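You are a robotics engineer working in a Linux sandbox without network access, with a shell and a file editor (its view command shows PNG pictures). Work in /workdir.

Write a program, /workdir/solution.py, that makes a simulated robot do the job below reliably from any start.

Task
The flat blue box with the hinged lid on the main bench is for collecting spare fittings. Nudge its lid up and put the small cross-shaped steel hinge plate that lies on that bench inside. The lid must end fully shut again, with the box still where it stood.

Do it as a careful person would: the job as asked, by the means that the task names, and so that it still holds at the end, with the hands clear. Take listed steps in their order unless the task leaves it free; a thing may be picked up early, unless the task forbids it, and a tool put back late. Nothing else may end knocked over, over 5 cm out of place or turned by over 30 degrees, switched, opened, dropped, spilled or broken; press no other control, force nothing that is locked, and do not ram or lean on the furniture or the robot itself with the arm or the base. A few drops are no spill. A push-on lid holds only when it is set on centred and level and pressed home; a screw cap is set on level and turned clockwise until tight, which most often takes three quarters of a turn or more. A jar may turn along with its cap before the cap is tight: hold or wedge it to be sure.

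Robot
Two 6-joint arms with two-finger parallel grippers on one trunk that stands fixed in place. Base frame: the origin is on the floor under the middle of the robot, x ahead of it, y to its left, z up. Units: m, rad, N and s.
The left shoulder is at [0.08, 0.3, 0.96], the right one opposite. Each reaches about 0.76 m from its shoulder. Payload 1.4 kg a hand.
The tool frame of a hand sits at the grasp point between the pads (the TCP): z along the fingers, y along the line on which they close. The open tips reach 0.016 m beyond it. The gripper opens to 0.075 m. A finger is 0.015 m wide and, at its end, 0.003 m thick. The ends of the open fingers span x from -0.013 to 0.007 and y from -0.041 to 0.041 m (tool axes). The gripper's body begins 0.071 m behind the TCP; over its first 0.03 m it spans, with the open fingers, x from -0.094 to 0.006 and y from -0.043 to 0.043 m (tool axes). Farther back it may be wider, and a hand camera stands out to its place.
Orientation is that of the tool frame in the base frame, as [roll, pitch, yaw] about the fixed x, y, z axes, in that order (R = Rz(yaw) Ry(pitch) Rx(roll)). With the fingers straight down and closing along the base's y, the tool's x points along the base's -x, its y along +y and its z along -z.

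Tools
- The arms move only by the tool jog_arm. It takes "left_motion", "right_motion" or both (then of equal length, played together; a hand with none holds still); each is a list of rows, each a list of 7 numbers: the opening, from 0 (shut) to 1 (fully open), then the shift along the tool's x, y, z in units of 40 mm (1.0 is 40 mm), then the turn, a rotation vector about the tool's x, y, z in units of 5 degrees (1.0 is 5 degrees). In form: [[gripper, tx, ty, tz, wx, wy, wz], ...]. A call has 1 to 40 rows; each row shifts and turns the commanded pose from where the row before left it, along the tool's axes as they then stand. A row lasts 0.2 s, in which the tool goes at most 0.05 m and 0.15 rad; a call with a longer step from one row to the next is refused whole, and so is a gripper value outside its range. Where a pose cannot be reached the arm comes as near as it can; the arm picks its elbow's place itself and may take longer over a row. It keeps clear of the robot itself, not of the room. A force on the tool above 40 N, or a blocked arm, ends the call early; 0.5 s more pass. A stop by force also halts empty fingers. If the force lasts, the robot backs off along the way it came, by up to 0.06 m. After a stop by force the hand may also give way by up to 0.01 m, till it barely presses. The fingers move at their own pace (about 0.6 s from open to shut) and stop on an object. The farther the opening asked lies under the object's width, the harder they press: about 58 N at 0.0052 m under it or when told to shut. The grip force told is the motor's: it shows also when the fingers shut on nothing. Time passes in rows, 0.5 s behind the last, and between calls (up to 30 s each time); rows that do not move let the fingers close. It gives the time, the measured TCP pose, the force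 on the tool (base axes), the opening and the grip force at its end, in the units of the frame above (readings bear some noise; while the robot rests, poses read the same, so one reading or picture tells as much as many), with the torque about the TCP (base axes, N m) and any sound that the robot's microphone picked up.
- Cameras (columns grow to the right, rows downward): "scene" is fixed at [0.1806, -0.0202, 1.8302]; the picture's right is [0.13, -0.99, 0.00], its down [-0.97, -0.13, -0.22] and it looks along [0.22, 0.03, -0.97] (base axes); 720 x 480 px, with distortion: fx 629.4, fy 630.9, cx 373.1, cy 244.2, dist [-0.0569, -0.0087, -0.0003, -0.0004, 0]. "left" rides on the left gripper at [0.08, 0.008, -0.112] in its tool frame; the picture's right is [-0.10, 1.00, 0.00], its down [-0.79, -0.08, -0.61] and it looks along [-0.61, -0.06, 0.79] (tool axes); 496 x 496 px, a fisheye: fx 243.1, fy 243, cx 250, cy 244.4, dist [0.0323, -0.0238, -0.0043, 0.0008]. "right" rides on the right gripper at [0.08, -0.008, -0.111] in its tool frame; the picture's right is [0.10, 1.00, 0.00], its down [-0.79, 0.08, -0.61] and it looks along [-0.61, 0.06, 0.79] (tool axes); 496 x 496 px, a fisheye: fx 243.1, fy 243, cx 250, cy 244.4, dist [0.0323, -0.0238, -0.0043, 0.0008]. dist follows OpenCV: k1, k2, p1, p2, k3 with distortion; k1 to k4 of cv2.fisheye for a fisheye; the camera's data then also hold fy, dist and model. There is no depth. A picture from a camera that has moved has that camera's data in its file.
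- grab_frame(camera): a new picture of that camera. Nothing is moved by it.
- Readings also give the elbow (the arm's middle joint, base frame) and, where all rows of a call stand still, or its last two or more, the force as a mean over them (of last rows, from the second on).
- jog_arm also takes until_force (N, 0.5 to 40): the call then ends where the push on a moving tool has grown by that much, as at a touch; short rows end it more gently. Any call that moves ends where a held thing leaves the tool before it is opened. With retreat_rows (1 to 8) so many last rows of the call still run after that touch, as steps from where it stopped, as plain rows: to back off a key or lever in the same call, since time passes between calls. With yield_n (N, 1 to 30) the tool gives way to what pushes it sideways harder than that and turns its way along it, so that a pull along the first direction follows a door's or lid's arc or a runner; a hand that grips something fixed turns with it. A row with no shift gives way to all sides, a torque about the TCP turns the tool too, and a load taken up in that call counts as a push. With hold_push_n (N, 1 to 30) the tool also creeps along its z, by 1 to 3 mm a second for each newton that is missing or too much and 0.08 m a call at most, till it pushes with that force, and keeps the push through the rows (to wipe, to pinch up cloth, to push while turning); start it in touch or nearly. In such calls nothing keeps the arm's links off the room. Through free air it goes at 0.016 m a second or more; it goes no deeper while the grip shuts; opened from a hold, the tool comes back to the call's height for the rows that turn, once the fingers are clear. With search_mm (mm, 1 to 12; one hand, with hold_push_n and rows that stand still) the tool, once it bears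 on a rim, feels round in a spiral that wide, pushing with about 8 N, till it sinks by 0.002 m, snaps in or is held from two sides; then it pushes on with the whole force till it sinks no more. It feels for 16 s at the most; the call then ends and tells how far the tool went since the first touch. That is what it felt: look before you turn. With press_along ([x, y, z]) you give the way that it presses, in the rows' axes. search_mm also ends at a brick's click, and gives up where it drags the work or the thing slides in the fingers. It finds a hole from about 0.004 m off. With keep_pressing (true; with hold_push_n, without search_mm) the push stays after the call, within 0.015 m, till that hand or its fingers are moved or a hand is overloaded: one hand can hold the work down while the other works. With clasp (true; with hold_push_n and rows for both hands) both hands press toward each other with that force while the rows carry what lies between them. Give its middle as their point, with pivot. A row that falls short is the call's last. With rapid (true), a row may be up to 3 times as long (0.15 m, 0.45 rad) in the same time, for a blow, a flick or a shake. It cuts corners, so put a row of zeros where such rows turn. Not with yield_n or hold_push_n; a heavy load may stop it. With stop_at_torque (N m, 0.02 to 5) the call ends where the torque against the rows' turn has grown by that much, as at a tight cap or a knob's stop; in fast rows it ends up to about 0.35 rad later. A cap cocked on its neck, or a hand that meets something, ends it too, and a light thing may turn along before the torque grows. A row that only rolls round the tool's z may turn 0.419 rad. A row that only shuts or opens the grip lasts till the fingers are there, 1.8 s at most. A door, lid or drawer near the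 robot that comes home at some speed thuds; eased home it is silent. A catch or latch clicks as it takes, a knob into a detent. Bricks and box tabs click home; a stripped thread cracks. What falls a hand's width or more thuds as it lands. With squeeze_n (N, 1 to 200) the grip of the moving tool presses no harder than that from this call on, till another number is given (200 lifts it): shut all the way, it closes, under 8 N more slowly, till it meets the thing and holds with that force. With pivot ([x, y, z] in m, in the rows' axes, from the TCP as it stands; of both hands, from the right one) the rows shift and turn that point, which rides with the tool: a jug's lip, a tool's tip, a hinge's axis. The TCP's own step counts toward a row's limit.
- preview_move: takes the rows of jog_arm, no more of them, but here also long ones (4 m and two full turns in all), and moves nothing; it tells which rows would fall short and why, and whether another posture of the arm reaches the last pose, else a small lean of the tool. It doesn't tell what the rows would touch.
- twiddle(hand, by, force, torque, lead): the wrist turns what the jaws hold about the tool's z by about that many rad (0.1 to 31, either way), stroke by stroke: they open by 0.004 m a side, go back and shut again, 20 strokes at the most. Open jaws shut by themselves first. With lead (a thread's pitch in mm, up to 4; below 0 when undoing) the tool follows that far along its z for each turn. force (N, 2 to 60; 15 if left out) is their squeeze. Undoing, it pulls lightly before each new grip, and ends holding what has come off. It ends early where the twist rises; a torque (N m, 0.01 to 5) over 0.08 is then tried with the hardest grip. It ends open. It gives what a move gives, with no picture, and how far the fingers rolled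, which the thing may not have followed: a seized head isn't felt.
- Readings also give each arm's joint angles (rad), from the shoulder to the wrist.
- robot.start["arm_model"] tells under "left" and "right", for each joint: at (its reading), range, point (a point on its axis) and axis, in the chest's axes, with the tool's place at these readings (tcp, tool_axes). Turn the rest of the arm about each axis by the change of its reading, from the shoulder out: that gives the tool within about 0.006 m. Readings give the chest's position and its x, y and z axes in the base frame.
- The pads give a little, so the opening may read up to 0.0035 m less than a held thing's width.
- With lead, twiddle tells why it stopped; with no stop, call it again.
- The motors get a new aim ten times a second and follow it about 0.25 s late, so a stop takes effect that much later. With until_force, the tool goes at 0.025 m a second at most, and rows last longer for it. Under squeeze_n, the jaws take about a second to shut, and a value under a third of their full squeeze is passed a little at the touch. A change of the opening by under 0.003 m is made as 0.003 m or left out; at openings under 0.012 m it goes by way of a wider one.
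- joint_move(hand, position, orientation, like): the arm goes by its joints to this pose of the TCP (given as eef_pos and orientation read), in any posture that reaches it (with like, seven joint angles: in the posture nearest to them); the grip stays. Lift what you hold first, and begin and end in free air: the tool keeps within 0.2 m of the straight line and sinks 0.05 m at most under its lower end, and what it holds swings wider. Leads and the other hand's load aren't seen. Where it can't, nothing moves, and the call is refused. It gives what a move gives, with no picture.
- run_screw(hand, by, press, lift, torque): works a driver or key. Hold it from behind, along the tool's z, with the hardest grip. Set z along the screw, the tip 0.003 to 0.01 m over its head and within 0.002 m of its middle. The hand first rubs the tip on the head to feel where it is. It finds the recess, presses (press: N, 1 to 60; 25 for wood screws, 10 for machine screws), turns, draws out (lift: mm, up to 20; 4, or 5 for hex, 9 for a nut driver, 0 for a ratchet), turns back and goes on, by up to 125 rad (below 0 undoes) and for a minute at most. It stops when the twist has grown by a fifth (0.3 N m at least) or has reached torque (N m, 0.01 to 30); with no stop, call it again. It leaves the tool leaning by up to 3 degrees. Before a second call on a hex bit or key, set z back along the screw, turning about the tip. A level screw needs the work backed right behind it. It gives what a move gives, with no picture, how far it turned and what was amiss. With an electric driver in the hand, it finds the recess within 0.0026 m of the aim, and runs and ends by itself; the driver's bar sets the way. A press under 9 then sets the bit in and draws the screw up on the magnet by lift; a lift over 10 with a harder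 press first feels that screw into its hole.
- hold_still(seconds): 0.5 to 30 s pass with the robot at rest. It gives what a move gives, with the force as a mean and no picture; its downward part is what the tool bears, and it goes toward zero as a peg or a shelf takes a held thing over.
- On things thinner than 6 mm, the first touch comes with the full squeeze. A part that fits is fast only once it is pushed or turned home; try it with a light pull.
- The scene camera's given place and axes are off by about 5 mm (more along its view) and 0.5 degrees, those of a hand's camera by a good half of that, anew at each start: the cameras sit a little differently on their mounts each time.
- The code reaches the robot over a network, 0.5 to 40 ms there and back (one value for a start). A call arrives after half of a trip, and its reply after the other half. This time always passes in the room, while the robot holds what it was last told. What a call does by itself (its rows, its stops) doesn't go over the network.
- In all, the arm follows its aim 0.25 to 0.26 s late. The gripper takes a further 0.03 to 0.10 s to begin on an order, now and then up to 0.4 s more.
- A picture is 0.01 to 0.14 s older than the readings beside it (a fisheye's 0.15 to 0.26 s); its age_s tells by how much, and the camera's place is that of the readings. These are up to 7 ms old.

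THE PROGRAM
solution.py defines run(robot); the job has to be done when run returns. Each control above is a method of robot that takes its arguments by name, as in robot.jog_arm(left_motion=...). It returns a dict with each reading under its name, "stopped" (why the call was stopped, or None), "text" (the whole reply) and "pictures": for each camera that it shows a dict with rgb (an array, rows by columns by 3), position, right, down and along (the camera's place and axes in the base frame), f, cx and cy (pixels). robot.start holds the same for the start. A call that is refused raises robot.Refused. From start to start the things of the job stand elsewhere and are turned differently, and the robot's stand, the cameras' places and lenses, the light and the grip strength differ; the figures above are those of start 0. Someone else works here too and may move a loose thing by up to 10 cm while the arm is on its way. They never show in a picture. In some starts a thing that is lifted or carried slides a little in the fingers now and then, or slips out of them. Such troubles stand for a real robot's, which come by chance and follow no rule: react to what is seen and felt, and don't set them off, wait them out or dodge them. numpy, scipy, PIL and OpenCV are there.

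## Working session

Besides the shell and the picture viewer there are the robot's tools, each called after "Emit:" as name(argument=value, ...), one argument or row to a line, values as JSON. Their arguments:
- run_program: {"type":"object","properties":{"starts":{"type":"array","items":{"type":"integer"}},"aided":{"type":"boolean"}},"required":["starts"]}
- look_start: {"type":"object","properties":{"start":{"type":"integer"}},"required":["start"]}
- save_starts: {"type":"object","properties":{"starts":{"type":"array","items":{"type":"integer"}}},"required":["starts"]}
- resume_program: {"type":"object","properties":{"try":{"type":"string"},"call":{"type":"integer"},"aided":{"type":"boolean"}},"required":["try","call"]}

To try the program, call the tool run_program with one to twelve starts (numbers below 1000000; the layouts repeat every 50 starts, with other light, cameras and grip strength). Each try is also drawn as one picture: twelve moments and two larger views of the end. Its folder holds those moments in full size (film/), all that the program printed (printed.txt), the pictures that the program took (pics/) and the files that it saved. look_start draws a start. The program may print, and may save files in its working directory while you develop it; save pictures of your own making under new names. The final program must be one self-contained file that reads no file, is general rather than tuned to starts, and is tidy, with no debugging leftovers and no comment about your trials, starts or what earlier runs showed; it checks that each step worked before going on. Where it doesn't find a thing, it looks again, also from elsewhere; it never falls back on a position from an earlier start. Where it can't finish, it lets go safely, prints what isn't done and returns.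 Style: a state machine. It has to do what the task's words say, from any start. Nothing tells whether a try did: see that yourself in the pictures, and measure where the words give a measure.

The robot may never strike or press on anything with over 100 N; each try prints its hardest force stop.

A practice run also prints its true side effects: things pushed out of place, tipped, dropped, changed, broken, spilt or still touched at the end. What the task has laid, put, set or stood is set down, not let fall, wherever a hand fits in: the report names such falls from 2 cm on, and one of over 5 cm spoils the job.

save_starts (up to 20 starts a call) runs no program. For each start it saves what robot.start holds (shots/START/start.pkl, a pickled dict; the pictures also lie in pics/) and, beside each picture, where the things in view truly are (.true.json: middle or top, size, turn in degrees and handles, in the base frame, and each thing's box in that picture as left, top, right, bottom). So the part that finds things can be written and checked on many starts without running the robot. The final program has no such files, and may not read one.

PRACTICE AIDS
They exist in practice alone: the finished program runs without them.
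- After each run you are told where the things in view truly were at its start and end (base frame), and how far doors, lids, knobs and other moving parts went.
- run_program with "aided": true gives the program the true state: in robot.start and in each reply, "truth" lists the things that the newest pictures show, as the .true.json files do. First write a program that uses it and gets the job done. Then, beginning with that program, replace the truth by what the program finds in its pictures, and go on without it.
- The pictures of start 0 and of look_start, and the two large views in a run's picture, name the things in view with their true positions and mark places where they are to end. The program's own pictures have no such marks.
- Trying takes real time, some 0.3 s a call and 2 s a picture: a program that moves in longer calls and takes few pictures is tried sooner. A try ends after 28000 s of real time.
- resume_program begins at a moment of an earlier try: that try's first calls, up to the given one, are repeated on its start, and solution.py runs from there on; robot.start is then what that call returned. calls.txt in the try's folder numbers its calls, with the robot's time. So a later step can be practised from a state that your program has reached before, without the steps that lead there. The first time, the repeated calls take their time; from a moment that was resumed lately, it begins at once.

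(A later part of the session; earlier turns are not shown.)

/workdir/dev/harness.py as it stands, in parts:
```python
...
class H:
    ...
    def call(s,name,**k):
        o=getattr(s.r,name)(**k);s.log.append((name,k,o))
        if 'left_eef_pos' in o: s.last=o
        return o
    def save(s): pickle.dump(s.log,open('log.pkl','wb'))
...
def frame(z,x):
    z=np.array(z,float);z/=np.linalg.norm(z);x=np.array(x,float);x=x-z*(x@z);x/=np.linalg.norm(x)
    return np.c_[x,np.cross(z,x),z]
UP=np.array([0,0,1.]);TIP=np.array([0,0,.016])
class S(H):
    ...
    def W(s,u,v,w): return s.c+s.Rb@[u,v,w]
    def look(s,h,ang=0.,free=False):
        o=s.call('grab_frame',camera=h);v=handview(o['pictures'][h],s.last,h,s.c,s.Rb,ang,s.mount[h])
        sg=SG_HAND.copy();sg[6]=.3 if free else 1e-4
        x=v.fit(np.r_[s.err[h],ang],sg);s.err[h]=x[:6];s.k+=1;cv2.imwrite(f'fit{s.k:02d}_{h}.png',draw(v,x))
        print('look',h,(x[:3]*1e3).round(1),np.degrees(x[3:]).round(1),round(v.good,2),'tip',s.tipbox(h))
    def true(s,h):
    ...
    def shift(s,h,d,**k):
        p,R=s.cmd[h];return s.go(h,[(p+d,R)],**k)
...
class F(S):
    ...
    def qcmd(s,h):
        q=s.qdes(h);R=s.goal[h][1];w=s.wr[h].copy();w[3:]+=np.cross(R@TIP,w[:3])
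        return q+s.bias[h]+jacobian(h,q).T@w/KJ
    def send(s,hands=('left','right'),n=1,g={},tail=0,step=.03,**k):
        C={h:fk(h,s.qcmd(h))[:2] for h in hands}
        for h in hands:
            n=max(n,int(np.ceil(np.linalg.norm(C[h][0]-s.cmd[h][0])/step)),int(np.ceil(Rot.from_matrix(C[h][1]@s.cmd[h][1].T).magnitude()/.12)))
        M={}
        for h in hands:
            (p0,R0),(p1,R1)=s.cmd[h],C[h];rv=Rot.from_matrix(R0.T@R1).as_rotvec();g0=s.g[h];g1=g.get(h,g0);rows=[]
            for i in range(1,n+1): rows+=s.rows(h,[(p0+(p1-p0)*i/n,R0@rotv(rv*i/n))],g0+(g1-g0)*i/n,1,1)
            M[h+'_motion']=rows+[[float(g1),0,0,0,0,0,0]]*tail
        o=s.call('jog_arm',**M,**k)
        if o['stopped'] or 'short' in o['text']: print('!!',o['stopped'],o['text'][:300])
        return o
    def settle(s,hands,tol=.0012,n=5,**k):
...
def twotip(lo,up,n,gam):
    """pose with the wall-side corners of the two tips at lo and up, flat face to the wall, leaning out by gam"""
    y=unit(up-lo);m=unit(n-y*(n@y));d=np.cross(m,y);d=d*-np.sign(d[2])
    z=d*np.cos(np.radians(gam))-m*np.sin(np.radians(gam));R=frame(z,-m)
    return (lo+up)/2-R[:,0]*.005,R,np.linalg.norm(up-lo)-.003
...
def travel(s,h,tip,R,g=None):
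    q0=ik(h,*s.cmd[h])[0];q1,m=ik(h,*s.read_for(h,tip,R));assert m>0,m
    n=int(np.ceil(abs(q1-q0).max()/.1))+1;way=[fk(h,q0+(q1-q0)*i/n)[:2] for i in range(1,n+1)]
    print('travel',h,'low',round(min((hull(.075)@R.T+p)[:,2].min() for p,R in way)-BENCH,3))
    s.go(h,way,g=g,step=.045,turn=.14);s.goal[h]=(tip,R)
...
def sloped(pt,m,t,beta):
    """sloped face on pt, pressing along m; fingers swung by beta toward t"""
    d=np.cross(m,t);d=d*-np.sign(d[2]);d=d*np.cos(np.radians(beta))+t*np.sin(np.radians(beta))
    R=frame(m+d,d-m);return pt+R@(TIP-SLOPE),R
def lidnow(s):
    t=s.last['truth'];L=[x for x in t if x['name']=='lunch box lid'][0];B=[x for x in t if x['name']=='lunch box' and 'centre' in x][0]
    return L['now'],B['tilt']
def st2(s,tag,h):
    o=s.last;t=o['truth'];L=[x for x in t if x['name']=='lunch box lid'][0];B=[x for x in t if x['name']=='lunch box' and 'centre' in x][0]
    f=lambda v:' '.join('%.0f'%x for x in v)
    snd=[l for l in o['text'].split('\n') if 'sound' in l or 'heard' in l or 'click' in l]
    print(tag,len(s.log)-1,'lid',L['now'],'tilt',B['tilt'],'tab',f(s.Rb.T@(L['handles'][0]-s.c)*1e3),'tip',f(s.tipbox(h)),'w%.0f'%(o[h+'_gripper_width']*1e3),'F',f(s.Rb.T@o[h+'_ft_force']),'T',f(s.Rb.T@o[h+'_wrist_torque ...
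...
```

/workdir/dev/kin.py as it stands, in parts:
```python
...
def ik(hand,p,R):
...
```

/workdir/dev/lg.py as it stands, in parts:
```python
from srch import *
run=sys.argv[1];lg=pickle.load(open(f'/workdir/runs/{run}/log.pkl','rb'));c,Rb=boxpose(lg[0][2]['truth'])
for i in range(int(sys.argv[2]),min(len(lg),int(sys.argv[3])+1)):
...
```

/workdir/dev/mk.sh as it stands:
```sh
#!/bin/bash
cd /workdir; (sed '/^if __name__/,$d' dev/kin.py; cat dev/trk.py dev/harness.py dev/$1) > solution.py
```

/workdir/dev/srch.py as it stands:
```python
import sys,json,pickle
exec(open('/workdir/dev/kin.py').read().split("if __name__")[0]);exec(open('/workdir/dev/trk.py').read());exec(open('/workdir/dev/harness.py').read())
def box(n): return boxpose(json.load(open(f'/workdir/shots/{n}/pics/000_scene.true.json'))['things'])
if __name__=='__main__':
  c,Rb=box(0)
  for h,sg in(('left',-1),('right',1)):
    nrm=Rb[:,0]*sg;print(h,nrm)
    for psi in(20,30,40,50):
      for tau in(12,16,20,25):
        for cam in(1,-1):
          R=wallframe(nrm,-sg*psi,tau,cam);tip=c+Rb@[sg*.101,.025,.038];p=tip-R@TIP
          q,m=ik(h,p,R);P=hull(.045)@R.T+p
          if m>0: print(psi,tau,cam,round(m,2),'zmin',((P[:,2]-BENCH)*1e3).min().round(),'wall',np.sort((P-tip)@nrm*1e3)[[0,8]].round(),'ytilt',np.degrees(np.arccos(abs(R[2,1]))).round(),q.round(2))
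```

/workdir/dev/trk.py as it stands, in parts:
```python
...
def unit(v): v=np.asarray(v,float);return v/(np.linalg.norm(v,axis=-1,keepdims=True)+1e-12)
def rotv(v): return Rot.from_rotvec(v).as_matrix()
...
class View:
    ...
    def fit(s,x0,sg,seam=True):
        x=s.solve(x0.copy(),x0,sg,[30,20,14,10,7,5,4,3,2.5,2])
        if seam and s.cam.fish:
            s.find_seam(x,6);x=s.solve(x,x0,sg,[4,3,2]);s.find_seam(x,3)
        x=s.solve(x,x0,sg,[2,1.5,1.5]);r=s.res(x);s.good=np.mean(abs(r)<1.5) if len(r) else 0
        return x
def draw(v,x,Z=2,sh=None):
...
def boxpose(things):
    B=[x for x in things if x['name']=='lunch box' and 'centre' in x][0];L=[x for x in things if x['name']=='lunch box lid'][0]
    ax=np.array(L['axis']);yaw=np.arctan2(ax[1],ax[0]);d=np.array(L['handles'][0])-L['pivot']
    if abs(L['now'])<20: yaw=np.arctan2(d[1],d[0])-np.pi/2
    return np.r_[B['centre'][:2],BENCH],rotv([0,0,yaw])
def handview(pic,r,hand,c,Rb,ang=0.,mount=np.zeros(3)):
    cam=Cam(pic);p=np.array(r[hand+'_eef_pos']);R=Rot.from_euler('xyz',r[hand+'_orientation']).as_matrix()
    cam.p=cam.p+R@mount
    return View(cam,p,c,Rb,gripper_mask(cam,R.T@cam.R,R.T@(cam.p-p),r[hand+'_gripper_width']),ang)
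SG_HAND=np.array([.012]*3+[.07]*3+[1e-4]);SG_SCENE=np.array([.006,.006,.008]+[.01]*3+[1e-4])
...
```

Emit:
run_program(
  starts=[38],
  aided=true,
)

```text
start 38: the program ran to its end; ended at 47 s after 41 calls; force stops 0; side effects: none; picture: runs/025_start38/film.png
truly, at the start (base frame, m): hinge plate middle [0.505, 0.274, 0.884], turned -70.0 degrees; lunch box top [0.479, 0.034, 0.884], turned 161.0 degrees; round knob middle [0.535, -0.238, 0.892], turned 90.0 degrees; lunch box middle [0.479, 0.034, 0.901], turned 161.0 degrees; lunch box lid middle [0.48, 0.037, 0.947], turned to -0.0 degrees (shut 0.0, open 105.0); filled trim board middle [0.7, -0.35, 0.889], turned -88.0 degrees; freshly glued block middle [0.41, 0.69, 0.905], turned -88.0 degrees; freshly glued block middle [0.47, 0.69, 0.905], turned -90.0 degrees; dark pine sample middle [0.575, 0.64, 0.89], turned -87.0 degrees; middle runner screw middle [0.74, 0.35, 0.91], slid to 0.0 (shut 0.0, open 0.014); right runner screw middle [0.74, 0.24, 0.896], slid to 0.014 (shut 0.0, open 0.014); mitred return piece middle [0.67, -0.55, 0.889], turned -90.0 degrees
truly, at the end (base frame, m): hinge plate middle [0.505, 0.274, 0.884], turned -70.0 degrees; lunch box lid middle [0.481, 0.038, 0.947], turned to -0.0 degrees (shut 0.0, open 105.0); lunch box middle [0.48, 0.035, 0.902], turned 161.0 degrees; round knob middle [0.535, -0.238, 0.892], turned 90.0 degrees; right runner screw middle [0.74, 0.24, 0.896], slid to 0.014 (shut 0.0, open 0.014); marked drawer front middle [0.74, -0.03, 0.901], turned -90.0 degrees; middle runner screw middle [0.74, 0.35, 0.91], slid to 0.0 (shut 0.0, open 0.014); left runner screw middle [0.74, 0.46, 0.91], slid to 0.0 (shut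 0.0, open 0.014); filled trim board middle [0.7, -0.35, 0.889], turned -88.0 degrees
truly, parts that move: lunch box lid turns from 0 (shut) to 105 (open) degrees: -0 at the start, -0 to -0 on the way, -0 at the end; middle runner screw slides from 0 (shut) to 14 (open) mm: 0 at the start, 0 to 0 on the way, 0 at the end; right runner screw slides from 0 (shut) to 14 (open) mm: 14 at the start, 14 to 14 on the way, 14 at the end; left runner screw slides from 0 (shut) to 14 (open) mm: 0 at the start, 0 to 0 on the way, 0 at the end
clear [np.float64(0.017), np.float64(0.017), np.float64(0.017)]
travel right low 0.103
look right [2.1 1.9 2.4] [-3.  -1.2  1.8  0. ] 1.0 tip [-16.6 -96.   98.8]
travel left low 0.099
look left [ 4.2  4.9 -1.2] [0.1 7.1 3.  0. ] 0.99 tip [-13.5 100.1  59.9]
look left [ 6.6  4.3 -6.2] [0.7 7.6 2.8 0. ] 0.98 tip [-15.1  76.6  21.9]
press10 19 lid -0.0 tilt 0 tab -0 72 51 tip -19 68 26 w56 F 6 12 -2 T 0 -1 -3 
open 20 lid -0.0 tilt 0 tab -0 72 51 tip -18 68 25 w59 F 6 9 -2 T 1 1 0 
open 21 lid -0.0 tilt 0 tab -1 72 51 tip -18 68 25 w59 F 10 8 -4 T 0 1 2 
open 22 lid 0.0 tilt 1 tab -4 73 52 tip -21 69 24 w63 F 3 8 -4 T 0 1 2 
open 23 lid 0.0 tilt 2 tab -5 73 56 tip -22 69 28 w66 F 5 8 -2 T 2 2 2 
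open 24 lid 0.0 tilt 4 tab -5 72 60 tip -22 70 32 w70 F 3 8 -0 T 4 4 3 
press16 25 lid -0.0 tilt 0 tab -3 75 51 tip -24 69 26 w56 F -10 11 -2 T 2 -2 -1 
open 26 lid -0.0 tilt 0 tab -3 75 51 tip -21 67 20 w59 F 6 15 -3 T 4 0 0 
open 27 lid -0.0 tilt 0 tab -3 75 51 tip -21 68 21 w59 F 5 14 -3 T 3 0 1 
open 28 lid 0.0 tilt 1 tab -4 75 52 tip -22 68 24 w63 F 4 14 -1 T 3 4 1 
open 29 lid 0.0 tilt 2 tab -5 74 56 tip -24 68 27 w66 F 4 14 -0 T 4 4 0 
open 30 lid 0.0 tilt 4 tab -5 73 61 tip -23 68 31 w70 F 4 15 -1 T 5 6 1 
press22 31 lid -0.0 tilt 4 tab -3 75 59 tip -22 65 13 w56 F -6 15 -8 T 1 -4 -2 
open 32 lid -0.0 tilt 4 tab -3 75 59 tip -20 66 18 w59 F 5 17 -3 T 5 -0 1 
!! None time_s: 38.0
left_eef_pos: [0.4708, 0.1058, 0.9153]
left_orientation: [-2.707, -0.436, -2.081]
left_ft_force: [6.0, 17.9, -6.9]
left_wrist_torque: [0.02, -0.42, -0.17]
left_gripper_width: 0.0559
left_grasp_force: 0.1
left_joint angles: [0.173, 0.501, 0.0, 1.665, 0.658, 1.047, 1.417]
left_elbow: [0.2
press28 33 lid -0.0 tilt 4 tab -3 75 59 tip -22 64 16 w56 F -0 19 -7 T 2 -4 -2 
open 34 lid -0.0 tilt 4 tab -3 75 59 tip -21 65 20 w59 F 3 19 -1 T 5 -1 1 
unload 37 lid -0.0 tilt 0 tab 1 74 51 tip -17 81 31 w59 F 2 1 -3 T -0 0 -0 
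brace off 38 lid -0.0 tilt 0 tab 1 74 51 tip -18 82 31 w59 F 2 1 -2 T 0 1 0 
off 40 lid -0.0 tilt 0 tab 1 74 51 tip -14 112 43 w59 F -6 -4 -0 T 1 -1 1 
wait 41 lid -0.0 tilt 0 tab 1 74 51 tip -14 112 42 w59 F -3 -1 -0 T 1 0 1
```

```bash
cd /workdir; cat > dev/e14.py <<'EOF'
def run(robot):
    h=F(robot);n=h.Rb[:,1];u=h.Rb[:,0];L,Rt='left','right'
    try:
        for a in(L,Rt): h.shift(a,UP*.11)
        lo=h.W(-.043,.0650,.024)
        def pose(w): return twotip(lo,h.W(0.014,.069,w),n,29)
        A,RA,d=pose(.038);m=unit(n-.6*UP);E=h.W(-.035,-.0645,.0695);B,RB=sloped(E,m,u,25)
        for a,t,R,g in((Rt,B-m*.02,RB,0),(L,A+n*.02,RA,d/.075)):
            h.travel(a,t+UP*.10,R,g);h.goal[a]=(t+UP*.04,R);h.send([a]);h.look(a);h.goal[a]=(t,R);h.settle([a])
        h.goal={L:(A+n*.006,RA),Rt:(B-m*.004,RB)};h.settle([L,Rt]);h.look(L);h.settle([L,Rt])
        h.goal={L:(A,RA),Rt:(B,RB)}
        def load(N):
            f=-n*N;h.wr[L]=np.r_[f,np.cross(lo-h.goal[L][0],f)];b=(n-.6*UP)*N;h.wr[Rt]=np.r_[b,np.cross(E-B,b)]
        for N in(4,12,22,34): load(N);h.send(n=2);h.st2('press%d'%N,L)
        h.st2('brace',Rt)
        for w in(.044,.048,.052,.056,.060,.064,.068,.072,.076):
            A,RA,d=pose(w);h.goal[L]=(A,RA);load(N);h.send([L],g={L:d/.075});h.st2('open',L)
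            if h.lidnow()[1]>=4 or h.lidnow()[0]>6: break
        for N in(16,8,3,0): load(N);h.send(n=2);h.st2('unload',L)
        h.goal[Rt]=(B-m*.04,RB);h.send([Rt]);h.st2('brace off',L)
        h.call('grab_frame',camera=L)
        h.goal[L]=(A+n*.03,RA);h.send([L]);h.st2('off',L);h.call('hold_still',seconds=2);h.st2('wait',L)
    finally: h.save()
EOF
sed -i "s/ or 'short' in o\['text'\]: print('!!',o\['stopped'\],o\['text'\]\[:300\])/ or 'short' in o['text']: print('!!',o['stopped'],[l[:200] for l in o['text'].split('\\\\n') if 'short' in l])/" dev/harness.py; grep -n "'!!'" dev/harness.py; dev/mk.sh e14.py; python3 -c "
import pickle;lg=pickle.load(open('/workdir/runs/025_start38/log.pkl','rb'));print(lg[33][2]['text'][-600:])"
```

```text
122:        if o['stopped'] or 'short' in o['text']: print('!!',o['stopped'],[l[:200] for l in o['text'].split('\n') if 'short' in l])
rce: [-7.5, -22.4, 12.9]
right_wrist_torque: [0.7, -0.16, 0.14]
right_gripper_width: 0.0
right_grasp_force: 43.9
right_joint angles: [0.728, 0.44, 0.0, 1.487, 0.792, 1.649, -0.773]
right_elbow: [0.1589, -0.212, 1.1992]
right hand out of reach, approached as far as the arm can: row 2 (row 2: the arm would meet the other arm; short by 0.012 m and 0.035 rad)
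left joints allow a turn about the tool's z of: [1.92, 0.0]
right joints allow a turn about the tool's z of: [2.967, 0.0]
chest position: [-0.0002, -0.0001, 0.9599]
chest axes: [[1.0, 0.0, 0.0001], [0.0, 1.0, 0.0001], [-0.0001, -0.0001, 1.0]]
```

Emit:
run_program(
  starts=[38],
  aided=true,
)

```text
start 38: the program ran to its end; ended at 46 s after 46 calls; force stops 0; side effects: none; picture: runs/026_start38/film.png
truly, at the start (base frame, m): hinge plate middle [0.505, 0.274, 0.884], turned -70.0 degrees; lunch box top [0.479, 0.034, 0.884], turned 161.0 degrees; round knob middle [0.535, -0.238, 0.892], turned 90.0 degrees; lunch box middle [0.479, 0.034, 0.901], turned 161.0 degrees; lunch box lid middle [0.48, 0.037, 0.947], turned to -0.0 degrees (shut 0.0, open 105.0); filled trim board middle [0.7, -0.35, 0.889], turned -88.0 degrees; freshly glued block middle [0.41, 0.69, 0.905], turned -88.0 degrees; freshly glued block middle [0.47, 0.69, 0.905], turned -90.0 degrees; dark pine sample middle [0.575, 0.64, 0.89], turned -87.0 degrees; middle runner screw middle [0.74, 0.35, 0.91], slid to 0.0 (shut 0.0, open 0.014); right runner screw middle [0.74, 0.24, 0.896], slid to 0.014 (shut 0.0, open 0.014); mitred return piece middle [0.67, -0.55, 0.889], turned -90.0 degrees
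truly, at the end (base frame, m): hinge plate middle [0.505, 0.274, 0.884], turned -70.0 degrees; right runner screw middle [0.74, 0.24, 0.896], slid to 0.014 (shut 0.0, open 0.014); round knob middle [0.535, -0.238, 0.892], turned 90.0 degrees; middle runner screw middle [0.74, 0.35, 0.91], slid to 0.0 (shut 0.0, open 0.014); lunch box lid middle [0.484, 0.03, 0.947], turned to -0.0 degrees (shut 0.0, open 105.0); lunch box middle [0.483, 0.027, 0.902], turned 157.0 degrees; left runner screw middle [0.74, 0.46, 0.91], slid to 0.0 (shut 0.0, open 0.014); marked drawer front middle [0.74, -0.03, 0.901], turned -90.0 degrees; filled trim board middle [0.7, -0.35, 0.889], turned -88.0 degrees; dark pine sample middle [0.575, 0.64, 0.89], turned -87.0 degrees; pale pine sample middle [0.65, 0.63, 0.89], turned -90.0 degrees; freshly glued block middle [0.47, 0.69, 0.905], turned -90.0 degrees
truly, parts that move: lunch box lid turns from 0 (shut) to 105 (open) degrees: -0 at the start, -0 to -0 on the way, -0 at the end; middle runner screw slides from 0 (shut) to 14 (open) mm: 0 at the start, 0 to 0 on the way, 0 at the end; right runner screw slides from 0 (shut) to 14 (open) mm: 14 at the start, 14 to 14 on the way, 14 at the end; left runner screw slides from 0 (shut) to 14 (open) mm: 0 at the start, 0 to 0 on the way, 0 at the end
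travel right low 0.103
look right [1.5 2.2 2.4] [-3.2 -1.3  1.7  0. ] 1.0 tip [-22.2 -95.5  98.4]
travel left low 0.099
look left [ 3.8  4.8 -4.2] [0.1 7.2 3.  0. ] 1.0 tip [-12.3  99.6  58.3]
look left [ 6.4  3.6 -6.1] [0.6 7.7 2.7 0. ] 0.99 tip [-11.4  76.9  28.2]
press4 28 lid -0.0 tilt 0 tab 0 71 51 tip -16 70 26 w56 F -4 3 -2 T 1 -0 0 
press12 29 lid -0.0 tilt 0 tab 0 71 51 tip -16 67 27 w56 F 5 13 -1 T -0 -1 -3 
press22 30 lid -0.0 tilt 0 tab 0 71 51 tip -17 62 26 w56 F 1 18 -3 T 1 -2 -4 
!! stopped in row 1 (left hand): the arm was blocked (hand on something outside); the commanded pose is now the measured one ['left hand out of reach, approached as far as the arm can: row 1 (row 1: the arm would meet the other arm; short by 0.013 m and 0.052 rad)', 'right hand out of reach, approached as far as the arm can: row 1 (row 1: the arm would meet the other arm; short by 0.014 m and 0.052 rad)']
press34 31 lid -0.0 tilt 0 tab -0 70 51 tip -14 68 21 w56 F -0 -0 -1 T 1 -1 0 
brace 31 lid -0.0 tilt 0 tab -0 70 51 tip -27 -84 49 w0 F 0 -1 0 T -1 0 0 
open 32 lid -0.0 tilt 0 tab -0 69 51 tip -21 68 15 w56 F 2 -0 -1 T 1 1 1 
open 33 lid -0.0 tilt 0 tab -0 69 51 tip -24 68 17 w59 F 5 3 -0 T 1 1 1 
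open 34 lid -0.0 tilt 0 tab -0 69 51 tip -26 69 19 w59 F 6 3 -1 T 0 1 1 
open 35 lid 0.0 tilt 0 tab -0 69 52 tip -26 69 22 w62 F 9 2 -1 T -0 3 2 
open 36 lid 0.0 tilt 2 tab 2 68 55 tip -27 69 24 w65 F 5 3 -0 T -1 2 1 
open 37 lid 0.0 tilt 3 tab 7 67 58 tip -28 69 26 w67 F 5 2 2 T 2 3 3 
open 38 lid 0.0 tilt 5 tab 13 65 62 tip -29 69 28 w70 F 8 3 -1 T 0 2 0 
unload 39 lid -0.0 tilt 0 tab 11 66 51 tip -14 122 32 w70 F 2 -0 0 T -0 1 0 
unload 40 lid -0.0 tilt 0 tab 11 66 51 tip -3 157 34 w70 F 2 -0 -3 T -0 -0 -1 
unload 41 lid -0.0 tilt 0 tab 11 66 51 tip 3 182 39 w70 F 5 3 -2 T -0 0 -1 
unload 42 lid -0.0 tilt 0 tab 11 66 51 tip 6 195 42 w70 F 4 1 -2 T -1 1 -0 
brace off 43 lid -0.0 tilt 0 tab 11 66 51 tip 6 195 42 w70 F 4 1 -1 T -1 0 0 
off 45 lid -0.0 tilt 0 tab 11 66 51 tip -2 225 51 w70 F -0 -0 -3 T 1 -0 1 
wait 46 lid -0.0 tilt 0 tab 11 66 51 tip -2 225 51 w70 F 0 -0 -3 T 0 -1 1
```

```bash
cd /workdir/dev; cat > cmdat.py <<'EOF'
from srch import *
def cmds(run):
    lg=pickle.load(open(f'/workdir/runs/{run}/log.pkl','rb'));o=lg[0][2]
    P=lambda o,h:(np.array(o[h+'_eef_pos']),Rot.from_euler('xyz',o[h+'_orientation']).as_matrix())
    C={h:P(o,h) for h in('left','right')};G={h:1 for h in C};out=[(dict(C),dict(G),o)]
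    for name,k,o in lg[1:]:
        for h in C:
            p,R=C[h]
            for r in k.get(h+'_motion',[]): p=p+R@np.array(r[1:4])*.04;R=R@rotv(np.radians(5)*np.array(r[4:]));G[h]=r[0]
            C[h]=(p,R)
        out.append((dict(C),dict(G),o))
    return out,P
if __name__=='__main__':
    out,P=cmds(sys.argv[1])
    for i in map(int,sys.argv[2:]):
        C,G,o=out[i]
        for h in C:
            p,R=P(o,h);print(i,h,'lag',((C[h][0]-p)*1e3).round(),round(np.linalg.norm(C[h][0]-p),3),round(Rot.from_matrix(C[h][1]@R.T).magnitude(),3),repr((C[h][0].round(5).tolist(),Rot.from_matrix(C[h][1]).as_rotvec().round(5).tolist(),round(G[h],3))))
EOF
python3 cmdat.py 023_start38 28 32 49;python3 cmdat.py 026_start38 30 31; python3 cmdat.py 025_start38 33
```

```text
28 left lag [-1. -1.  4.] 0.004 0.015 ([0.48148, 0.11343, 0.93167], [1.60725, -2.40788, 1.14099], 0.496)
28 right lag [0. 2. 8.] 0.008 0.013 ([0.43469, -0.04508, 0.95501], [-1.80517, 2.01659, -0.12149], 0.0)
32 left lag [-68. -73.  38.] 0.106 0.387 ([0.40033, 0.0259, 0.96003], [1.18561, -2.17397, 1.14395], 0.496)
32 right lag [ -6. 107. -15.] 0.108 0.362 ([0.42793, 0.07238, 0.93298], [-1.80968, 1.70786, 0.23572], 0.0)
49 left lag [-80. -65.  24.] 0.105 0.476 ([0.3875, 0.03465, 0.95637], [0.93282, -2.24958, 1.61402], 0.691)
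49 right lag [ -6. 110. -15.] 0.111 0.376 ([0.42793, 0.07238, 0.93298], [-1.80968, 1.70786, 0.23572], 0.0)
30 left lag [-48. -60.  33.] 0.084 0.278 ([0.42834, 0.04324, 0.95802], [1.30181, -2.16147, 0.90113], 0.744)
30 right lag [ -1.  80. -17.] 0.081 0.264 ([0.42089, 0.04748, 0.92453], [-1.82539, 1.7811, 0.1509], 0.0)
31 left lag [-81. -95.  55.] 0.136 0.482 ([0.39827, 0.01283, 0.97534], [1.18109, -2.03915, 0.89148], 0.744)
31 right lag [ -6. 136. -20.] 0.137 0.466 ([0.41279, 0.09431, 0.92121], [-1.82159, 1.63753, 0.29545], 0.0)
33 left lag [-60. -79.  52.] 0.113 0.417 ([0.4105, 0.0264, 0.96744], [1.24081, -2.10268, 0.88167], 0.741)
33 right lag [ -4. 107. -17.] 0.109 0.371 ([0.42214, 0.07449, 0.92277], [-1.81964, 1.70321, 0.22618], 0.0)
```

```bash
cd /workdir; python3 - <<'EOF'
import sys;sys.path.insert(0,'dev')
from srch import *
c,Rb=box(38);print(c,Rot.from_matrix(Rb).as_rotvec())
EOF
cat > dev/e15.py <<'EOF'
def run(robot):
    h=F(robot);L,Rt='left','right'
    h.c=np.array([.479,.034,.88]);h.Rb=rotv([0,0,-0.3261]);n=h.Rb[:,1];u=h.Rb[:,0]
    h.err={L:np.r_[np.array([7.5,3.7,-9])/1e3,np.radians([.7,8.1,3])],Rt:np.r_[np.array([3.3,.9,-1.1])/1e3,np.radians([-3.5,-1.3,2.1])]}
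    h.cmd={L:(np.array([0.3875, 0.03465, 0.95637]),rotv([0.93282, -2.24958, 1.61402])),Rt:(np.array([0.42793, 0.07238, 0.93298]),rotv([-1.80968, 1.70786, 0.23572]))};h.g={L:.691,Rt:0}
    h.mount={L:np.zeros(3),Rt:np.zeros(3)}
    try:
        lo=h.W(-.028,.0647,.020)
        def pose(w): return twotip(lo,h.W(0.008,.070,w),n,26)
        A,RA,d=pose(.061);m=unit(n-.6*UP);E=h.W(-.02,-.0645,.0695);B,RB=sloped(E,m,u,25)
        h.goal={L:(A,RA),Rt:(B,RB)}
        def load(N):
            f=-n*N;h.wr[L]=np.r_[f,np.cross(lo-h.goal[L][0],f)];b=(n-.6*UP)*N;h.wr[Rt]=np.r_[b,np.cross(E-B,b)]
        load(28)
        for a in(L,Rt): h.bias[a]=ik(a,*h.cmd[a])[0]-h.qcmd(a)
        print(h.bias)
        h.goal[L]=(A+UP*.006,RA);load(28);h.send([L]);h.st2('up',L)
        for N in(18,10,5,2): load(N);h.send(n=2);h.st2('unload',L)
        h.wr[Rt]*=0;h.goal[Rt]=(B-m*.04,RB);h.send([Rt]);h.st2('brace off',L)
        h.call('grab_frame',camera=L)
        for k in(.012,.02,.03): h.goal[L]=(A+UP*k-n*.003,RA);load(2);h.send([L]);h.st2('lift',L)
        h.call('grab_frame',camera=L)
        h.wr[L]*=0;h.goal[L]=(A+UP*.02+n*.04,RA);h.send([L],n=3);h.st2('off',L);h.call('hold_still',seconds=2);h.st2('wait',L)
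        h.call('grab_frame',camera=L);h.call('grab_frame',camera='scene')
    finally: h.save()
EOF
dev/mk.sh e15.py
```

```text
[0.479 0.034 0.88 ] [ 0.      0.     -0.3284]
```

Emit:
resume_program(
  try="runs/023_start38",
  call=49,
  aided=true,
)

```text
start 38: the program ran to its end; ended at 49 s after 15 calls; force stops 0; side effects: none; picture: runs/027_start38/film.png
truly, at the start (base frame, m): hinge plate middle [0.505, 0.274, 0.884], turned -70.0 degrees; lunch box top [0.479, 0.034, 0.884], turned 161.0 degrees; round knob middle [0.535, -0.238, 0.892], turned 90.0 degrees; lunch box middle [0.479, 0.034, 0.901], turned 161.0 degrees; lunch box lid middle [0.48, 0.037, 0.947], turned to -0.0 degrees (shut 0.0, open 105.0); filled trim board middle [0.7, -0.35, 0.889], turned -88.0 degrees; freshly glued block middle [0.41, 0.69, 0.905], turned -88.0 degrees; freshly glued block middle [0.47, 0.69, 0.905], turned -90.0 degrees; dark pine sample middle [0.575, 0.64, 0.89], turned -87.0 degrees; middle runner screw middle [0.74, 0.35, 0.91], slid to 0.0 (shut 0.0, open 0.014); right runner screw middle [0.74, 0.24, 0.896], slid to 0.014 (shut 0.0, open 0.014); mitred return piece middle [0.67, -0.55, 0.889], turned -90.0 degrees
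truly, at the end (base frame, m): hinge plate middle [0.505, 0.274, 0.884], turned -70.0 degrees; lunch box lid middle [0.477, 0.024, 0.95], turned to 2.6 degrees (shut 0.0, open 105.0); lunch box middle [0.476, 0.022, 0.902], turned 163.0 degrees; round knob middle [0.535, -0.238, 0.892], turned 90.0 degrees; right runner screw middle [0.74, 0.24, 0.896], slid to 0.014 (shut 0.0, open 0.014); marked drawer front middle [0.74, -0.03, 0.901], turned -90.0 degrees; middle runner screw middle [0.74, 0.35, 0.91], slid to 0.0 (shut 0.0, open 0.014); left runner screw middle [0.74, 0.46, 0.91], slid to 0.0 (shut 0.0, open 0.014); filled trim board middle [0.7, -0.35, 0.889], turned -88.0 degrees
truly, parts that move: lunch box lid turns from 0 (shut) to 105 (open) degrees: -0 at the start, -0 to 9.9 on the way, 2.6 at the end; middle runner screw slides from 0 (shut) to 14 (open) mm: 0 at the start, 0 to 0 on the way, 0 at the end; right runner screw slides from 0 (shut) to 14 (open) mm: 14 at the start, 14 to 14 on the way, 14 at the end; left runner screw slides from 0 (shut) to 14 (open) mm: 0 at the start, 0 to 0 on the way, 0 at the end
{'left': array([-0.0003, -0.0104,  0.0047, -0.0007, -0.0072,  0.0032]), 'right': array([ 0.0035, -0.0108, -0.0104,  0.0064,  0.0039,  0.0097])}
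up 1 lid 4.4 tilt 0 tab -1 67 61 tip -16 57 34 w51 F -3 18 4 T 22 10 9 
unload 2 lid 4.6 tilt 0 tab -1 67 62 tip -16 61 34 w51 F 1 11 1 T 12 6 5 
unload 3 lid 4.9 tilt 0 tab -2 67 63 tip -16 65 36 w51 F 1 6 0 T 4 3 2 
unload 4 lid 5.6 tilt 0 tab -1 68 64 tip -16 67 38 w52 F -5 1 0 T 1 1 1 
unload 5 lid 6.2 tilt 0 tab 0 69 66 tip -15 70 40 w52 F -4 -1 -1 T 0 1 1 
brace off 6 lid 6.9 tilt 0 tab -2 65 68 tip -17 67 42 w52 F -4 -0 0 T 0 1 0 
lift 8 lid 7.5 tilt 0 tab -1 62 69 tip -16 64 45 w52 F 0 1 -3 T 1 -0 1 
lift 9 lid 9.9 tilt 0 tab -1 59 75 tip -15 63 53 w52 F 0 0 -3 T 1 -1 0 
lift 10 lid 2.6 tilt 0 tab -1 60 57 tip -15 62 64 w52 F -0 -0 -5 T 1 -1 0 
off 12 lid 2.6 tilt 0 tab -1 60 57 tip -11 109 64 w52 F -6 -3 0 T 1 -0 1 
wait 13 lid 2.6 tilt 0 tab -1 60 57 tip -11 109 64 w52 F -4 -2 -0 T 0 -0 1
```

```bash
cd /workdir; tail -5 runs/027_start38/calls.txt | cut -c1-200; cat > dev/e16.py <<'EOF'
def run(robot):
    h=F(robot);L,Rt='left','right'
    h.c=np.array([.476,.022,.88]);h.Rb=rotv([0,0,np.radians(-17)]);n=h.Rb[:,1];u=h.Rb[:,0]
    h.err={L:np.r_[np.array([7.5,3.7,-9])/1e3,np.radians([.7,8.1,3])],Rt:np.zeros(6)}
    h.mount={L:np.zeros(3),Rt:np.zeros(3)}
    try:
        h.shift(L,UP*.08);R=frame(-UP,-n);T=h.W(0,.045,.10);h.travel(L,T,R,0);h.settle([L]);h.look(L,np.radians(2.6));h.goal[L]=(h.W(0,.045,.082),R);h.settle([L])
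        for i in range(14):
            h.shift(L,-UP*.003);h.st2('%d'%(3*i+3),L)
            if h.lidnow()[0]<.2: break
        print(h.last['text'][-400:])
        h.shift(L,UP*.06);h.st2('off',L)
    finally: h.save()
EOF
dev/mk.sh e16.py
```

```text
60 45.5 s grab_frame
61 46.6 s jog_arm
62 49.1 s hold_still
63 49.1 s grab_frame
64 49.1 s grab_frame
```

Emit:
resume_program(
  try="runs/027_start38",
  call=62,
  aided=true,
)

```text
start 38: the program crashed; ended at 50 s after 1 calls; force stops 0; side effects: none; picture: runs/028_start38/film.png
truly, at the start (base frame, m): hinge plate middle [0.505, 0.274, 0.884], turned -70.0 degrees; lunch box top [0.479, 0.034, 0.884], turned 161.0 degrees; round knob middle [0.535, -0.238, 0.892], turned 90.0 degrees; lunch box middle [0.479, 0.034, 0.901], turned 161.0 degrees; lunch box lid middle [0.48, 0.037, 0.947], turned to -0.0 degrees (shut 0.0, open 105.0); filled trim board middle [0.7, -0.35, 0.889], turned -88.0 degrees; freshly glued block middle [0.41, 0.69, 0.905], turned -88.0 degrees; freshly glued block middle [0.47, 0.69, 0.905], turned -90.0 degrees; dark pine sample middle [0.575, 0.64, 0.89], turned -87.0 degrees; middle runner screw middle [0.74, 0.35, 0.91], slid to 0.0 (shut 0.0, open 0.014); right runner screw middle [0.74, 0.24, 0.896], slid to 0.014 (shut 0.0, open 0.014); mitred return piece middle [0.67, -0.55, 0.889], turned -90.0 degrees
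truly, at the end (base frame, m): hinge plate middle [0.505, 0.274, 0.884], turned -70.0 degrees; lunch box lid middle [0.477, 0.024, 0.95], turned to 2.6 degrees (shut 0.0, open 105.0); lunch box middle [0.476, 0.022, 0.902], turned 163.0 degrees; round knob middle [0.535, -0.238, 0.892], turned 90.0 degrees; right runner screw middle [0.74, 0.24, 0.896], slid to 0.014 (shut 0.0, open 0.014); marked drawer front middle [0.74, -0.03, 0.901], turned -90.0 degrees; middle runner screw middle [0.74, 0.35, 0.91], slid to 0.0 (shut 0.0, open 0.014); filled trim board middle [0.7, -0.35, 0.889], turned -88.0 degrees; left runner screw middle [0.74, 0.46, 0.91], slid to 0.0 (shut 0.0, open 0.014)
truly, parts that move: lunch box lid turns from 0 (shut) to 105 (open) degrees: -0 at the start, -0 to 9.9 on the way, 2.6 at the end; middle runner screw slides from 0 (shut) to 14 (open) mm: 0 at the start, 0 to 0 on the way, 0 at the end; right runner screw slides from 0 (shut) to 14 (open) mm: 14 at the start, 14 to 14 on the way, 14 at the end; left runner screw slides from 0 (shut) to 14 (open) mm: 0 at the start, 0 to 0 on the way, 0 at the end
Traceback (most recent call last):
  File "solution.py", line 368, in run
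    h.shift(L,UP*.08);R=frame(-UP,-n);T=h.W(0,.045,.10);h.travel(L,T,R,0);h.settle([L]);h.look(L,np.radians(2.6));h.goal[L]=(h.W(0,.045,.082),R);h.settle([L])
                                                        ~~~~~~~~^^^^^^^^^
  File "solution.py", line 343, in travel
    q0=ik(h,*s.cmd[h])[0];q1,m=ik(h,*s.read_for(h,tip,R));assert m>0,m
                                                                 ^^^
AssertionError: -0.13242604758411192
```

```bash
cd /workdir; sed -i 's/R=frame(-UP,-n);T=h.W(0,.045,.10)/R=frame(-UP+.3*np.array([1,-.3,0]),[-.8,-.6,0]);T=h.W(0,.045,.10)/' dev/e16.py; dev/mk.sh e16.py; cd dev; python3 -c "
from srch import *
c=np.array([.476,.022,.88]);Rb=rotv([0,0,np.radians(-17)]);R=frame(-UP+.3*np.array([1,-.3,0]),[-.8,-.6,0])
for w in(.10,.07): print(ik('left',c+Rb@[0,.045,w]-R@TIP,R))"
```

```text
(array([0.4371, 0.6925, 0.8413, 1.3073, 1.6142, 1.0963]), np.float64(0.22866857432784693))
(array([0.4371, 0.6563, 1.0231, 1.1616, 1.6142, 1.0963]), np.float64(0.3743805357094865))
```

Emit:
resume_program(
  try="runs/027_start38",
  call=62,
  aided=true,
)

```text
start 38: the program ran to its end; ended at 62 s after 15 calls; force stops 0; side effects: none; picture: runs/029_start38/film.png
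truly, at the start (base frame, m): hinge plate middle [0.505, 0.274, 0.884], turned -70.0 degrees; lunch box top [0.479, 0.034, 0.884], turned 161.0 degrees; round knob middle [0.535, -0.238, 0.892], turned 90.0 degrees; lunch box middle [0.479, 0.034, 0.901], turned 161.0 degrees; lunch box lid middle [0.48, 0.037, 0.947], turned to -0.0 degrees (shut 0.0, open 105.0); filled trim board middle [0.7, -0.35, 0.889], turned -88.0 degrees; freshly glued block middle [0.41, 0.69, 0.905], turned -88.0 degrees; freshly glued block middle [0.47, 0.69, 0.905], turned -90.0 degrees; dark pine sample middle [0.575, 0.64, 0.89], turned -87.0 degrees; middle runner screw middle [0.74, 0.35, 0.91], slid to 0.0 (shut 0.0, open 0.014); right runner screw middle [0.74, 0.24, 0.896], slid to 0.014 (shut 0.0, open 0.014); mitred return piece middle [0.67, -0.55, 0.889], turned -90.0 degrees
truly, at the end (base frame, m): hinge plate middle [0.505, 0.274, 0.884], turned -70.0 degrees; lunch box lid middle [0.479, 0.022, 0.947], turned to -0.0 degrees (shut 0.0, open 105.0); lunch box middle [0.478, 0.019, 0.902], turned 163.0 degrees; round knob middle [0.535, -0.238, 0.892], turned 90.0 degrees; marked drawer front middle [0.74, -0.03, 0.901], turned -90.0 degrees; right runner screw middle [0.74, 0.24, 0.896], slid to 0.014 (shut 0.0, open 0.014); middle runner screw middle [0.74, 0.35, 0.91], slid to 0.0 (shut 0.0, open 0.014); filled trim board middle [0.7, -0.35, 0.889], turned -88.0 degrees
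truly, parts that move: lunch box lid turns from 0 (shut) to 105 (open) degrees: -0 at the start, -0 to 2.6 on the way, -0 at the end; middle runner screw slides from 0 (shut) to 14 (open) mm: 0 at the start, 0 to 0 on the way, 0 at the end; right runner screw slides from 0 (shut) to 14 (open) mm: 14 at the start, 14 to 14 on the way, 14 at the end; left runner screw slides from 0 (shut) to 14 (open) mm: 0 at the start, 0 to 0 on the way, 0 at the end
travel left low 0.092
look left [-1.2 11.2 -6.1] [1.9 5.  3.4 2.6] 1.0 tip [ -9.   50.5 103. ]
3 8 lid 2.4 tilt 0 tab 1 71 56 tip 1 44 82 w0 F -0 -1 2 T 0 1 0 
6 9 lid 2.0 tilt 0 tab 1 71 56 tip 1 44 81 w0 F 1 -1 5 T 0 1 0 
9 10 lid 1.9 tilt 0 tab 1 71 55 tip 1 44 81 w0 F 4 -0 8 T 0 1 -0 
12 11 lid 1.8 tilt 0 tab 1 71 55 tip 1 44 80 w0 F 3 -0 9 T 0 2 0 
15 12 lid 1.8 tilt 0 tab 1 71 55 tip 1 44 80 w0 F 3 -0 9 T 1 2 0 
18 13 lid 1.7 tilt 0 tab 1 71 55 tip 1 44 80 w0 F 2 0 9 T 0 1 0 
21 14 lid -0.0 tilt 0 tab 3 70 51 tip 2 44 77 w0 F 1 0 7 T -0 2 -0 ['heard: click']
5, 3.4, 0.8]
right_wrist_torque: [0.05, -0.06, -0.07]
right_gripper_width: 0.0
right_grasp_force: 43.8
right_joint angles: [0.651, 0.319, 0.0, 1.534, 0.846, 1.627, -0.82]
right_elbow: [0.1421, -0.2379, 1.2109]
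left joints allow a turn about the tool's z of: [1.571, -0.873]
chest position: [-0.0002, -0.0001, 0.9599]
chest axes: [[1.0, 0.0, 0.0001], [0.0, 1.0, 0.0], [-0.0001, 0.0, 1.0]]
heard: click
off 15 lid -0.0 tilt 0 tab 3 70 51 tip -0 45 118 w0 F -9 2 -5 T -1 -1 0
```

```bash
cd /workdir; cat > dev/e17.py <<'EOF'
FLEX=.00055
def run(robot):
    h=F(robot);n=h.Rb[:,1];u=h.Rb[:,0];L,Rt='left','right'
    for a in(L,Rt):
        if h.mount[a] is None: h.mount[a]=np.zeros(3)
    try:
        for a in(L,Rt): h.shift(a,UP*.11)
        lo=h.W(-.043,.0650,.023)
        A,RA,d=twotip(lo,h.W(0.014,.0695,.038),n,27)
        t=np.radians(38);RB=frame(n*np.cos(t)-UP*np.sin(t),-UP);E=h.W(-.03,-.0678,.057);B=E+RB[:,0]*.005
        for a,t,R,g in((Rt,B-n*.02,RB,.8),(L,A+n*.02,RA,d/.075)):
            h.travel(a,t+UP*.09,R,g);h.goal[a]=(t+UP*.04,R);h.send([a]);h.look(a);h.goal[a]=(t,R);h.settle([a],tol=.003)
        h.goal={L:(A+n*.006,RA),Rt:(B-n*.006,RB)};h.settle([L,Rt]);h.look(L);h.look(Rt);h.settle([L,Rt])
        def load(N,ang=0.):
            T=rotv(-n*np.radians(ang));h.goal[L]=(lo+T@(A-lo)-n*FLEX*N,T@RA);h.goal[Rt]=(B+n*FLEX*N*.5,RB)
            f=-n*N;h.wr[L]=np.r_[f,np.cross(lo-A,f)];b=(n-.35*UP)*N;h.wr[Rt]=np.r_[b,0,0,0]
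        for N in(3,12,22,28,33): load(N);o=h.send(n=2)
        h.st2('press',L);h.st2('brace',Rt)
        for ang in range(3,25,3):
            if o['stopped']: return
            load(N,ang);o=h.send([L]);h.st2('open%d'%ang,L)
            if h.lidnow()[1]>=4 or h.lidnow()[0]>3.5: break
        for N in(20,10,3,0): load(N,ang);h.send(n=2)
        h.st2('unload',L)
        h.goal={L:(A+n*.03,RA),Rt:(B-n*.03,RB)};h.send(n=3);h.st2('off',L)
        if h.lidnow()[0]<1: return
        h.goal[L]=(A+n*.03+UP*.08,RA);h.send([L]);h.c,h.Rb=boxpose(h.last['truth'])
        R=frame(-UP+.3*np.array([1,-.3,0]),[-.8,-.6,0]);h.travel(L,h.W(0,.045,.10),R,0);h.settle([L]);h.look(L,np.radians(2.6));h.goal[L]=(h.W(0,.045,.082),R);h.settle([L])
        fz=[]
        for i in range(16):
            h.shift(L,-UP*.003);fz.append((h.lidnow()[0],round(h.last['left_ft_force'][2])))
            if h.lidnow()[0]<.2: break
        print(fz);h.shift(L,UP*.06)
    finally: h.save()
EOF
sed -i "s/print('look',h/s.quiet or print('look',h/; s/    print('travel',h,'low'/    s.quiet or print('travel',h,'low'/" dev/harness.py; dev/mk.sh e17.py
```

```text
(no output)
```

Emit:
run_program(
  starts=[38],
  aided=true,
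)

```text
start 38: the program ran to its end; ended at 63 s after 72 calls; force stops 0; side effects: none; picture: runs/030_start38/film.png
truly, at the start (base frame, m): hinge plate middle [0.505, 0.274, 0.884], turned -70.0 degrees; lunch box top [0.479, 0.034, 0.884], turned 161.0 degrees; round knob middle [0.535, -0.238, 0.892], turned 90.0 degrees; lunch box middle [0.479, 0.034, 0.901], turned 161.0 degrees; lunch box lid middle [0.48, 0.037, 0.947], turned to -0.0 degrees (shut 0.0, open 105.0); filled trim board middle [0.7, -0.35, 0.889], turned -88.0 degrees; freshly glued block middle [0.41, 0.69, 0.905], turned -88.0 degrees; freshly glued block middle [0.47, 0.69, 0.905], turned -90.0 degrees; dark pine sample middle [0.575, 0.64, 0.89], turned -87.0 degrees; middle runner screw middle [0.74, 0.35, 0.91], slid to 0.0 (shut 0.0, open 0.014); right runner screw middle [0.74, 0.24, 0.896], slid to 0.014 (shut 0.0, open 0.014); mitred return piece middle [0.67, -0.55, 0.889], turned -90.0 degrees
truly, at the end (base frame, m): hinge plate middle [0.505, 0.274, 0.884], turned -70.0 degrees; lunch box lid middle [0.48, 0.024, 0.947], turned to -0.0 degrees (shut 0.0, open 105.0); lunch box middle [0.479, 0.022, 0.902], turned 162.0 degrees; round knob middle [0.535, -0.238, 0.892], turned 90.0 degrees; marked drawer front middle [0.74, -0.03, 0.901], turned -90.0 degrees; right runner screw middle [0.74, 0.24, 0.896], slid to 0.014 (shut 0.0, open 0.014); middle runner screw middle [0.74, 0.35, 0.91], slid to 0.0 (shut 0.0, open 0.014); filled trim board middle [0.7, -0.35, 0.889], turned -88.0 degrees
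truly, parts that move: lunch box lid turns from 0 (shut) to 105 (open) degrees: -0 at the start, -0 to 4.8 on the way, -0 at the end; middle runner screw slides from 0 (shut) to 14 (open) mm: 0 at the start, 0 to 0 on the way, 0 at the end; right runner screw slides from 0 (shut) to 14 (open) mm: 14 at the start, 14 to 14 on the way, 14 at the end; left runner screw slides from 0 (shut) to 14 (open) mm: 0 at the start, 0 to 0 on the way, 0 at the end
press 31 lid -0.0 tilt 0 tab -0 60 50 tip -18 43 20 w56 F 2 30 -4 T 2 -3 -7 
brace 31 lid -0.0 tilt 0 tab -0 60 50 tip -33 -57 58 w60 F -1 -31 10 T -2 -0 0 
open3 32 lid -0.0 tilt 0 tab -0 60 50 tip -19 42 16 w56 F 8 29 -3 T 6 -2 -5 
open6 33 lid -0.0 tilt 1 tab -0 60 50 tip -19 43 18 w56 F 7 26 -2 T 6 -1 -3 
open9 34 lid -0.0 tilt 1 tab -0 60 50 tip -18 43 20 w56 F 6 27 -3 T 6 -1 -1 
open12 35 lid -0.0 tilt 1 tab -0 60 50 tip -18 44 22 w56 F 6 25 0 T 5 1 -0 
open15 36 lid 0.1 tilt 1 tab -2 61 51 tip -18 45 23 w55 F 5 26 -0 T 6 4 -2 
open18 37 lid 0.1 tilt 1 tab -2 62 53 tip -18 46 25 w55 F 7 26 -0 T 7 5 0 
open21 38 lid 0.5 tilt 1 tab -2 62 54 tip -18 46 27 w55 F 0 23 0 T 8 5 2 
open24 39 lid 2.2 tilt 0 tab -1 61 56 tip -16 46 30 w56 F 7 26 -0 T 6 2 2 
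unload 43 lid 2.6 tilt 0 tab -2 63 57 tip -20 71 37 w56 F -1 -1 -0 T -1 1 1 
off 44 lid 2.6 tilt 0 tab -2 63 57 tip -14 101 34 w56 F -6 -4 -2 T -0 -1 0 
[(2.5, 2), (2.4, 4), (2.3, 3), (2.2, 5), (2.1, 6), (2.0, 7), (1.9, 8), (1.8, 8), (1.8, 9), (1.8, 9), (1.7, 10), (-0.0, 10)]
```

```bash
cd /workdir; cat >> dev/harness.py <<'EOF'
def peek(s,h,tag=''):
    o=s.call('grab_frame',camera=h);ang=np.radians(s.lidnow()[0]);c,Rb=boxpose(s.last['truth']);v=handview(o['pictures'][h],s.last,h,c,Rb,ang,s.mount[h])
    sg=SG_HAND.copy();sg[:3]=.02;x=v.fit(np.r_[s.err[h],ang],sg);s.k+=1;cv2.imwrite(f'fit{s.k:02d}_{h}.png',draw(v,x))
    p,R=s.pose(h);p=p+x[:3];R=rotv(x[3:6])@R;w=s.last[h+'_gripper_width']/2+.0015
    T=[Rb.T@(p+R@[.005,k*w,.016]-c)*1e3 for k in(1,-1)];z=Rb.T@R[:,2]
    print('  peek',tag,*[t.round(1) for t in T],'lean %.0f'%np.degrees(np.arcsin(-z[1])),'err',(Rb.T@x[:3]*1e3).round(0),np.degrees(Rb.T@x[3:6]).round(1),round(v.good,2))
F.peek=peek
EOF
python3 - <<'EOF'
s=open('/workdir/dev/e17.py').read()
s=s.replace("for N in(3,12,22,28,33): load(N);o=h.send(n=2)","h.peek(L,'near')\n        for N in(3,12,22,28,33):\n            load(N);o=h.send(n=2)\n            if N in(3,12,33): h.peek(L,N)")
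s=s.replace("h.st2('open%d'%ang,L)","h.st2('open%d'%ang,L);ang%6 or h.peek(L)")
s=s.replace("if h.lidnow()[0]<1: return","return")
open('/workdir/dev/e18.py','w').write(s)
EOF
dev/mk.sh e18.py
```

```text
(no output)
```

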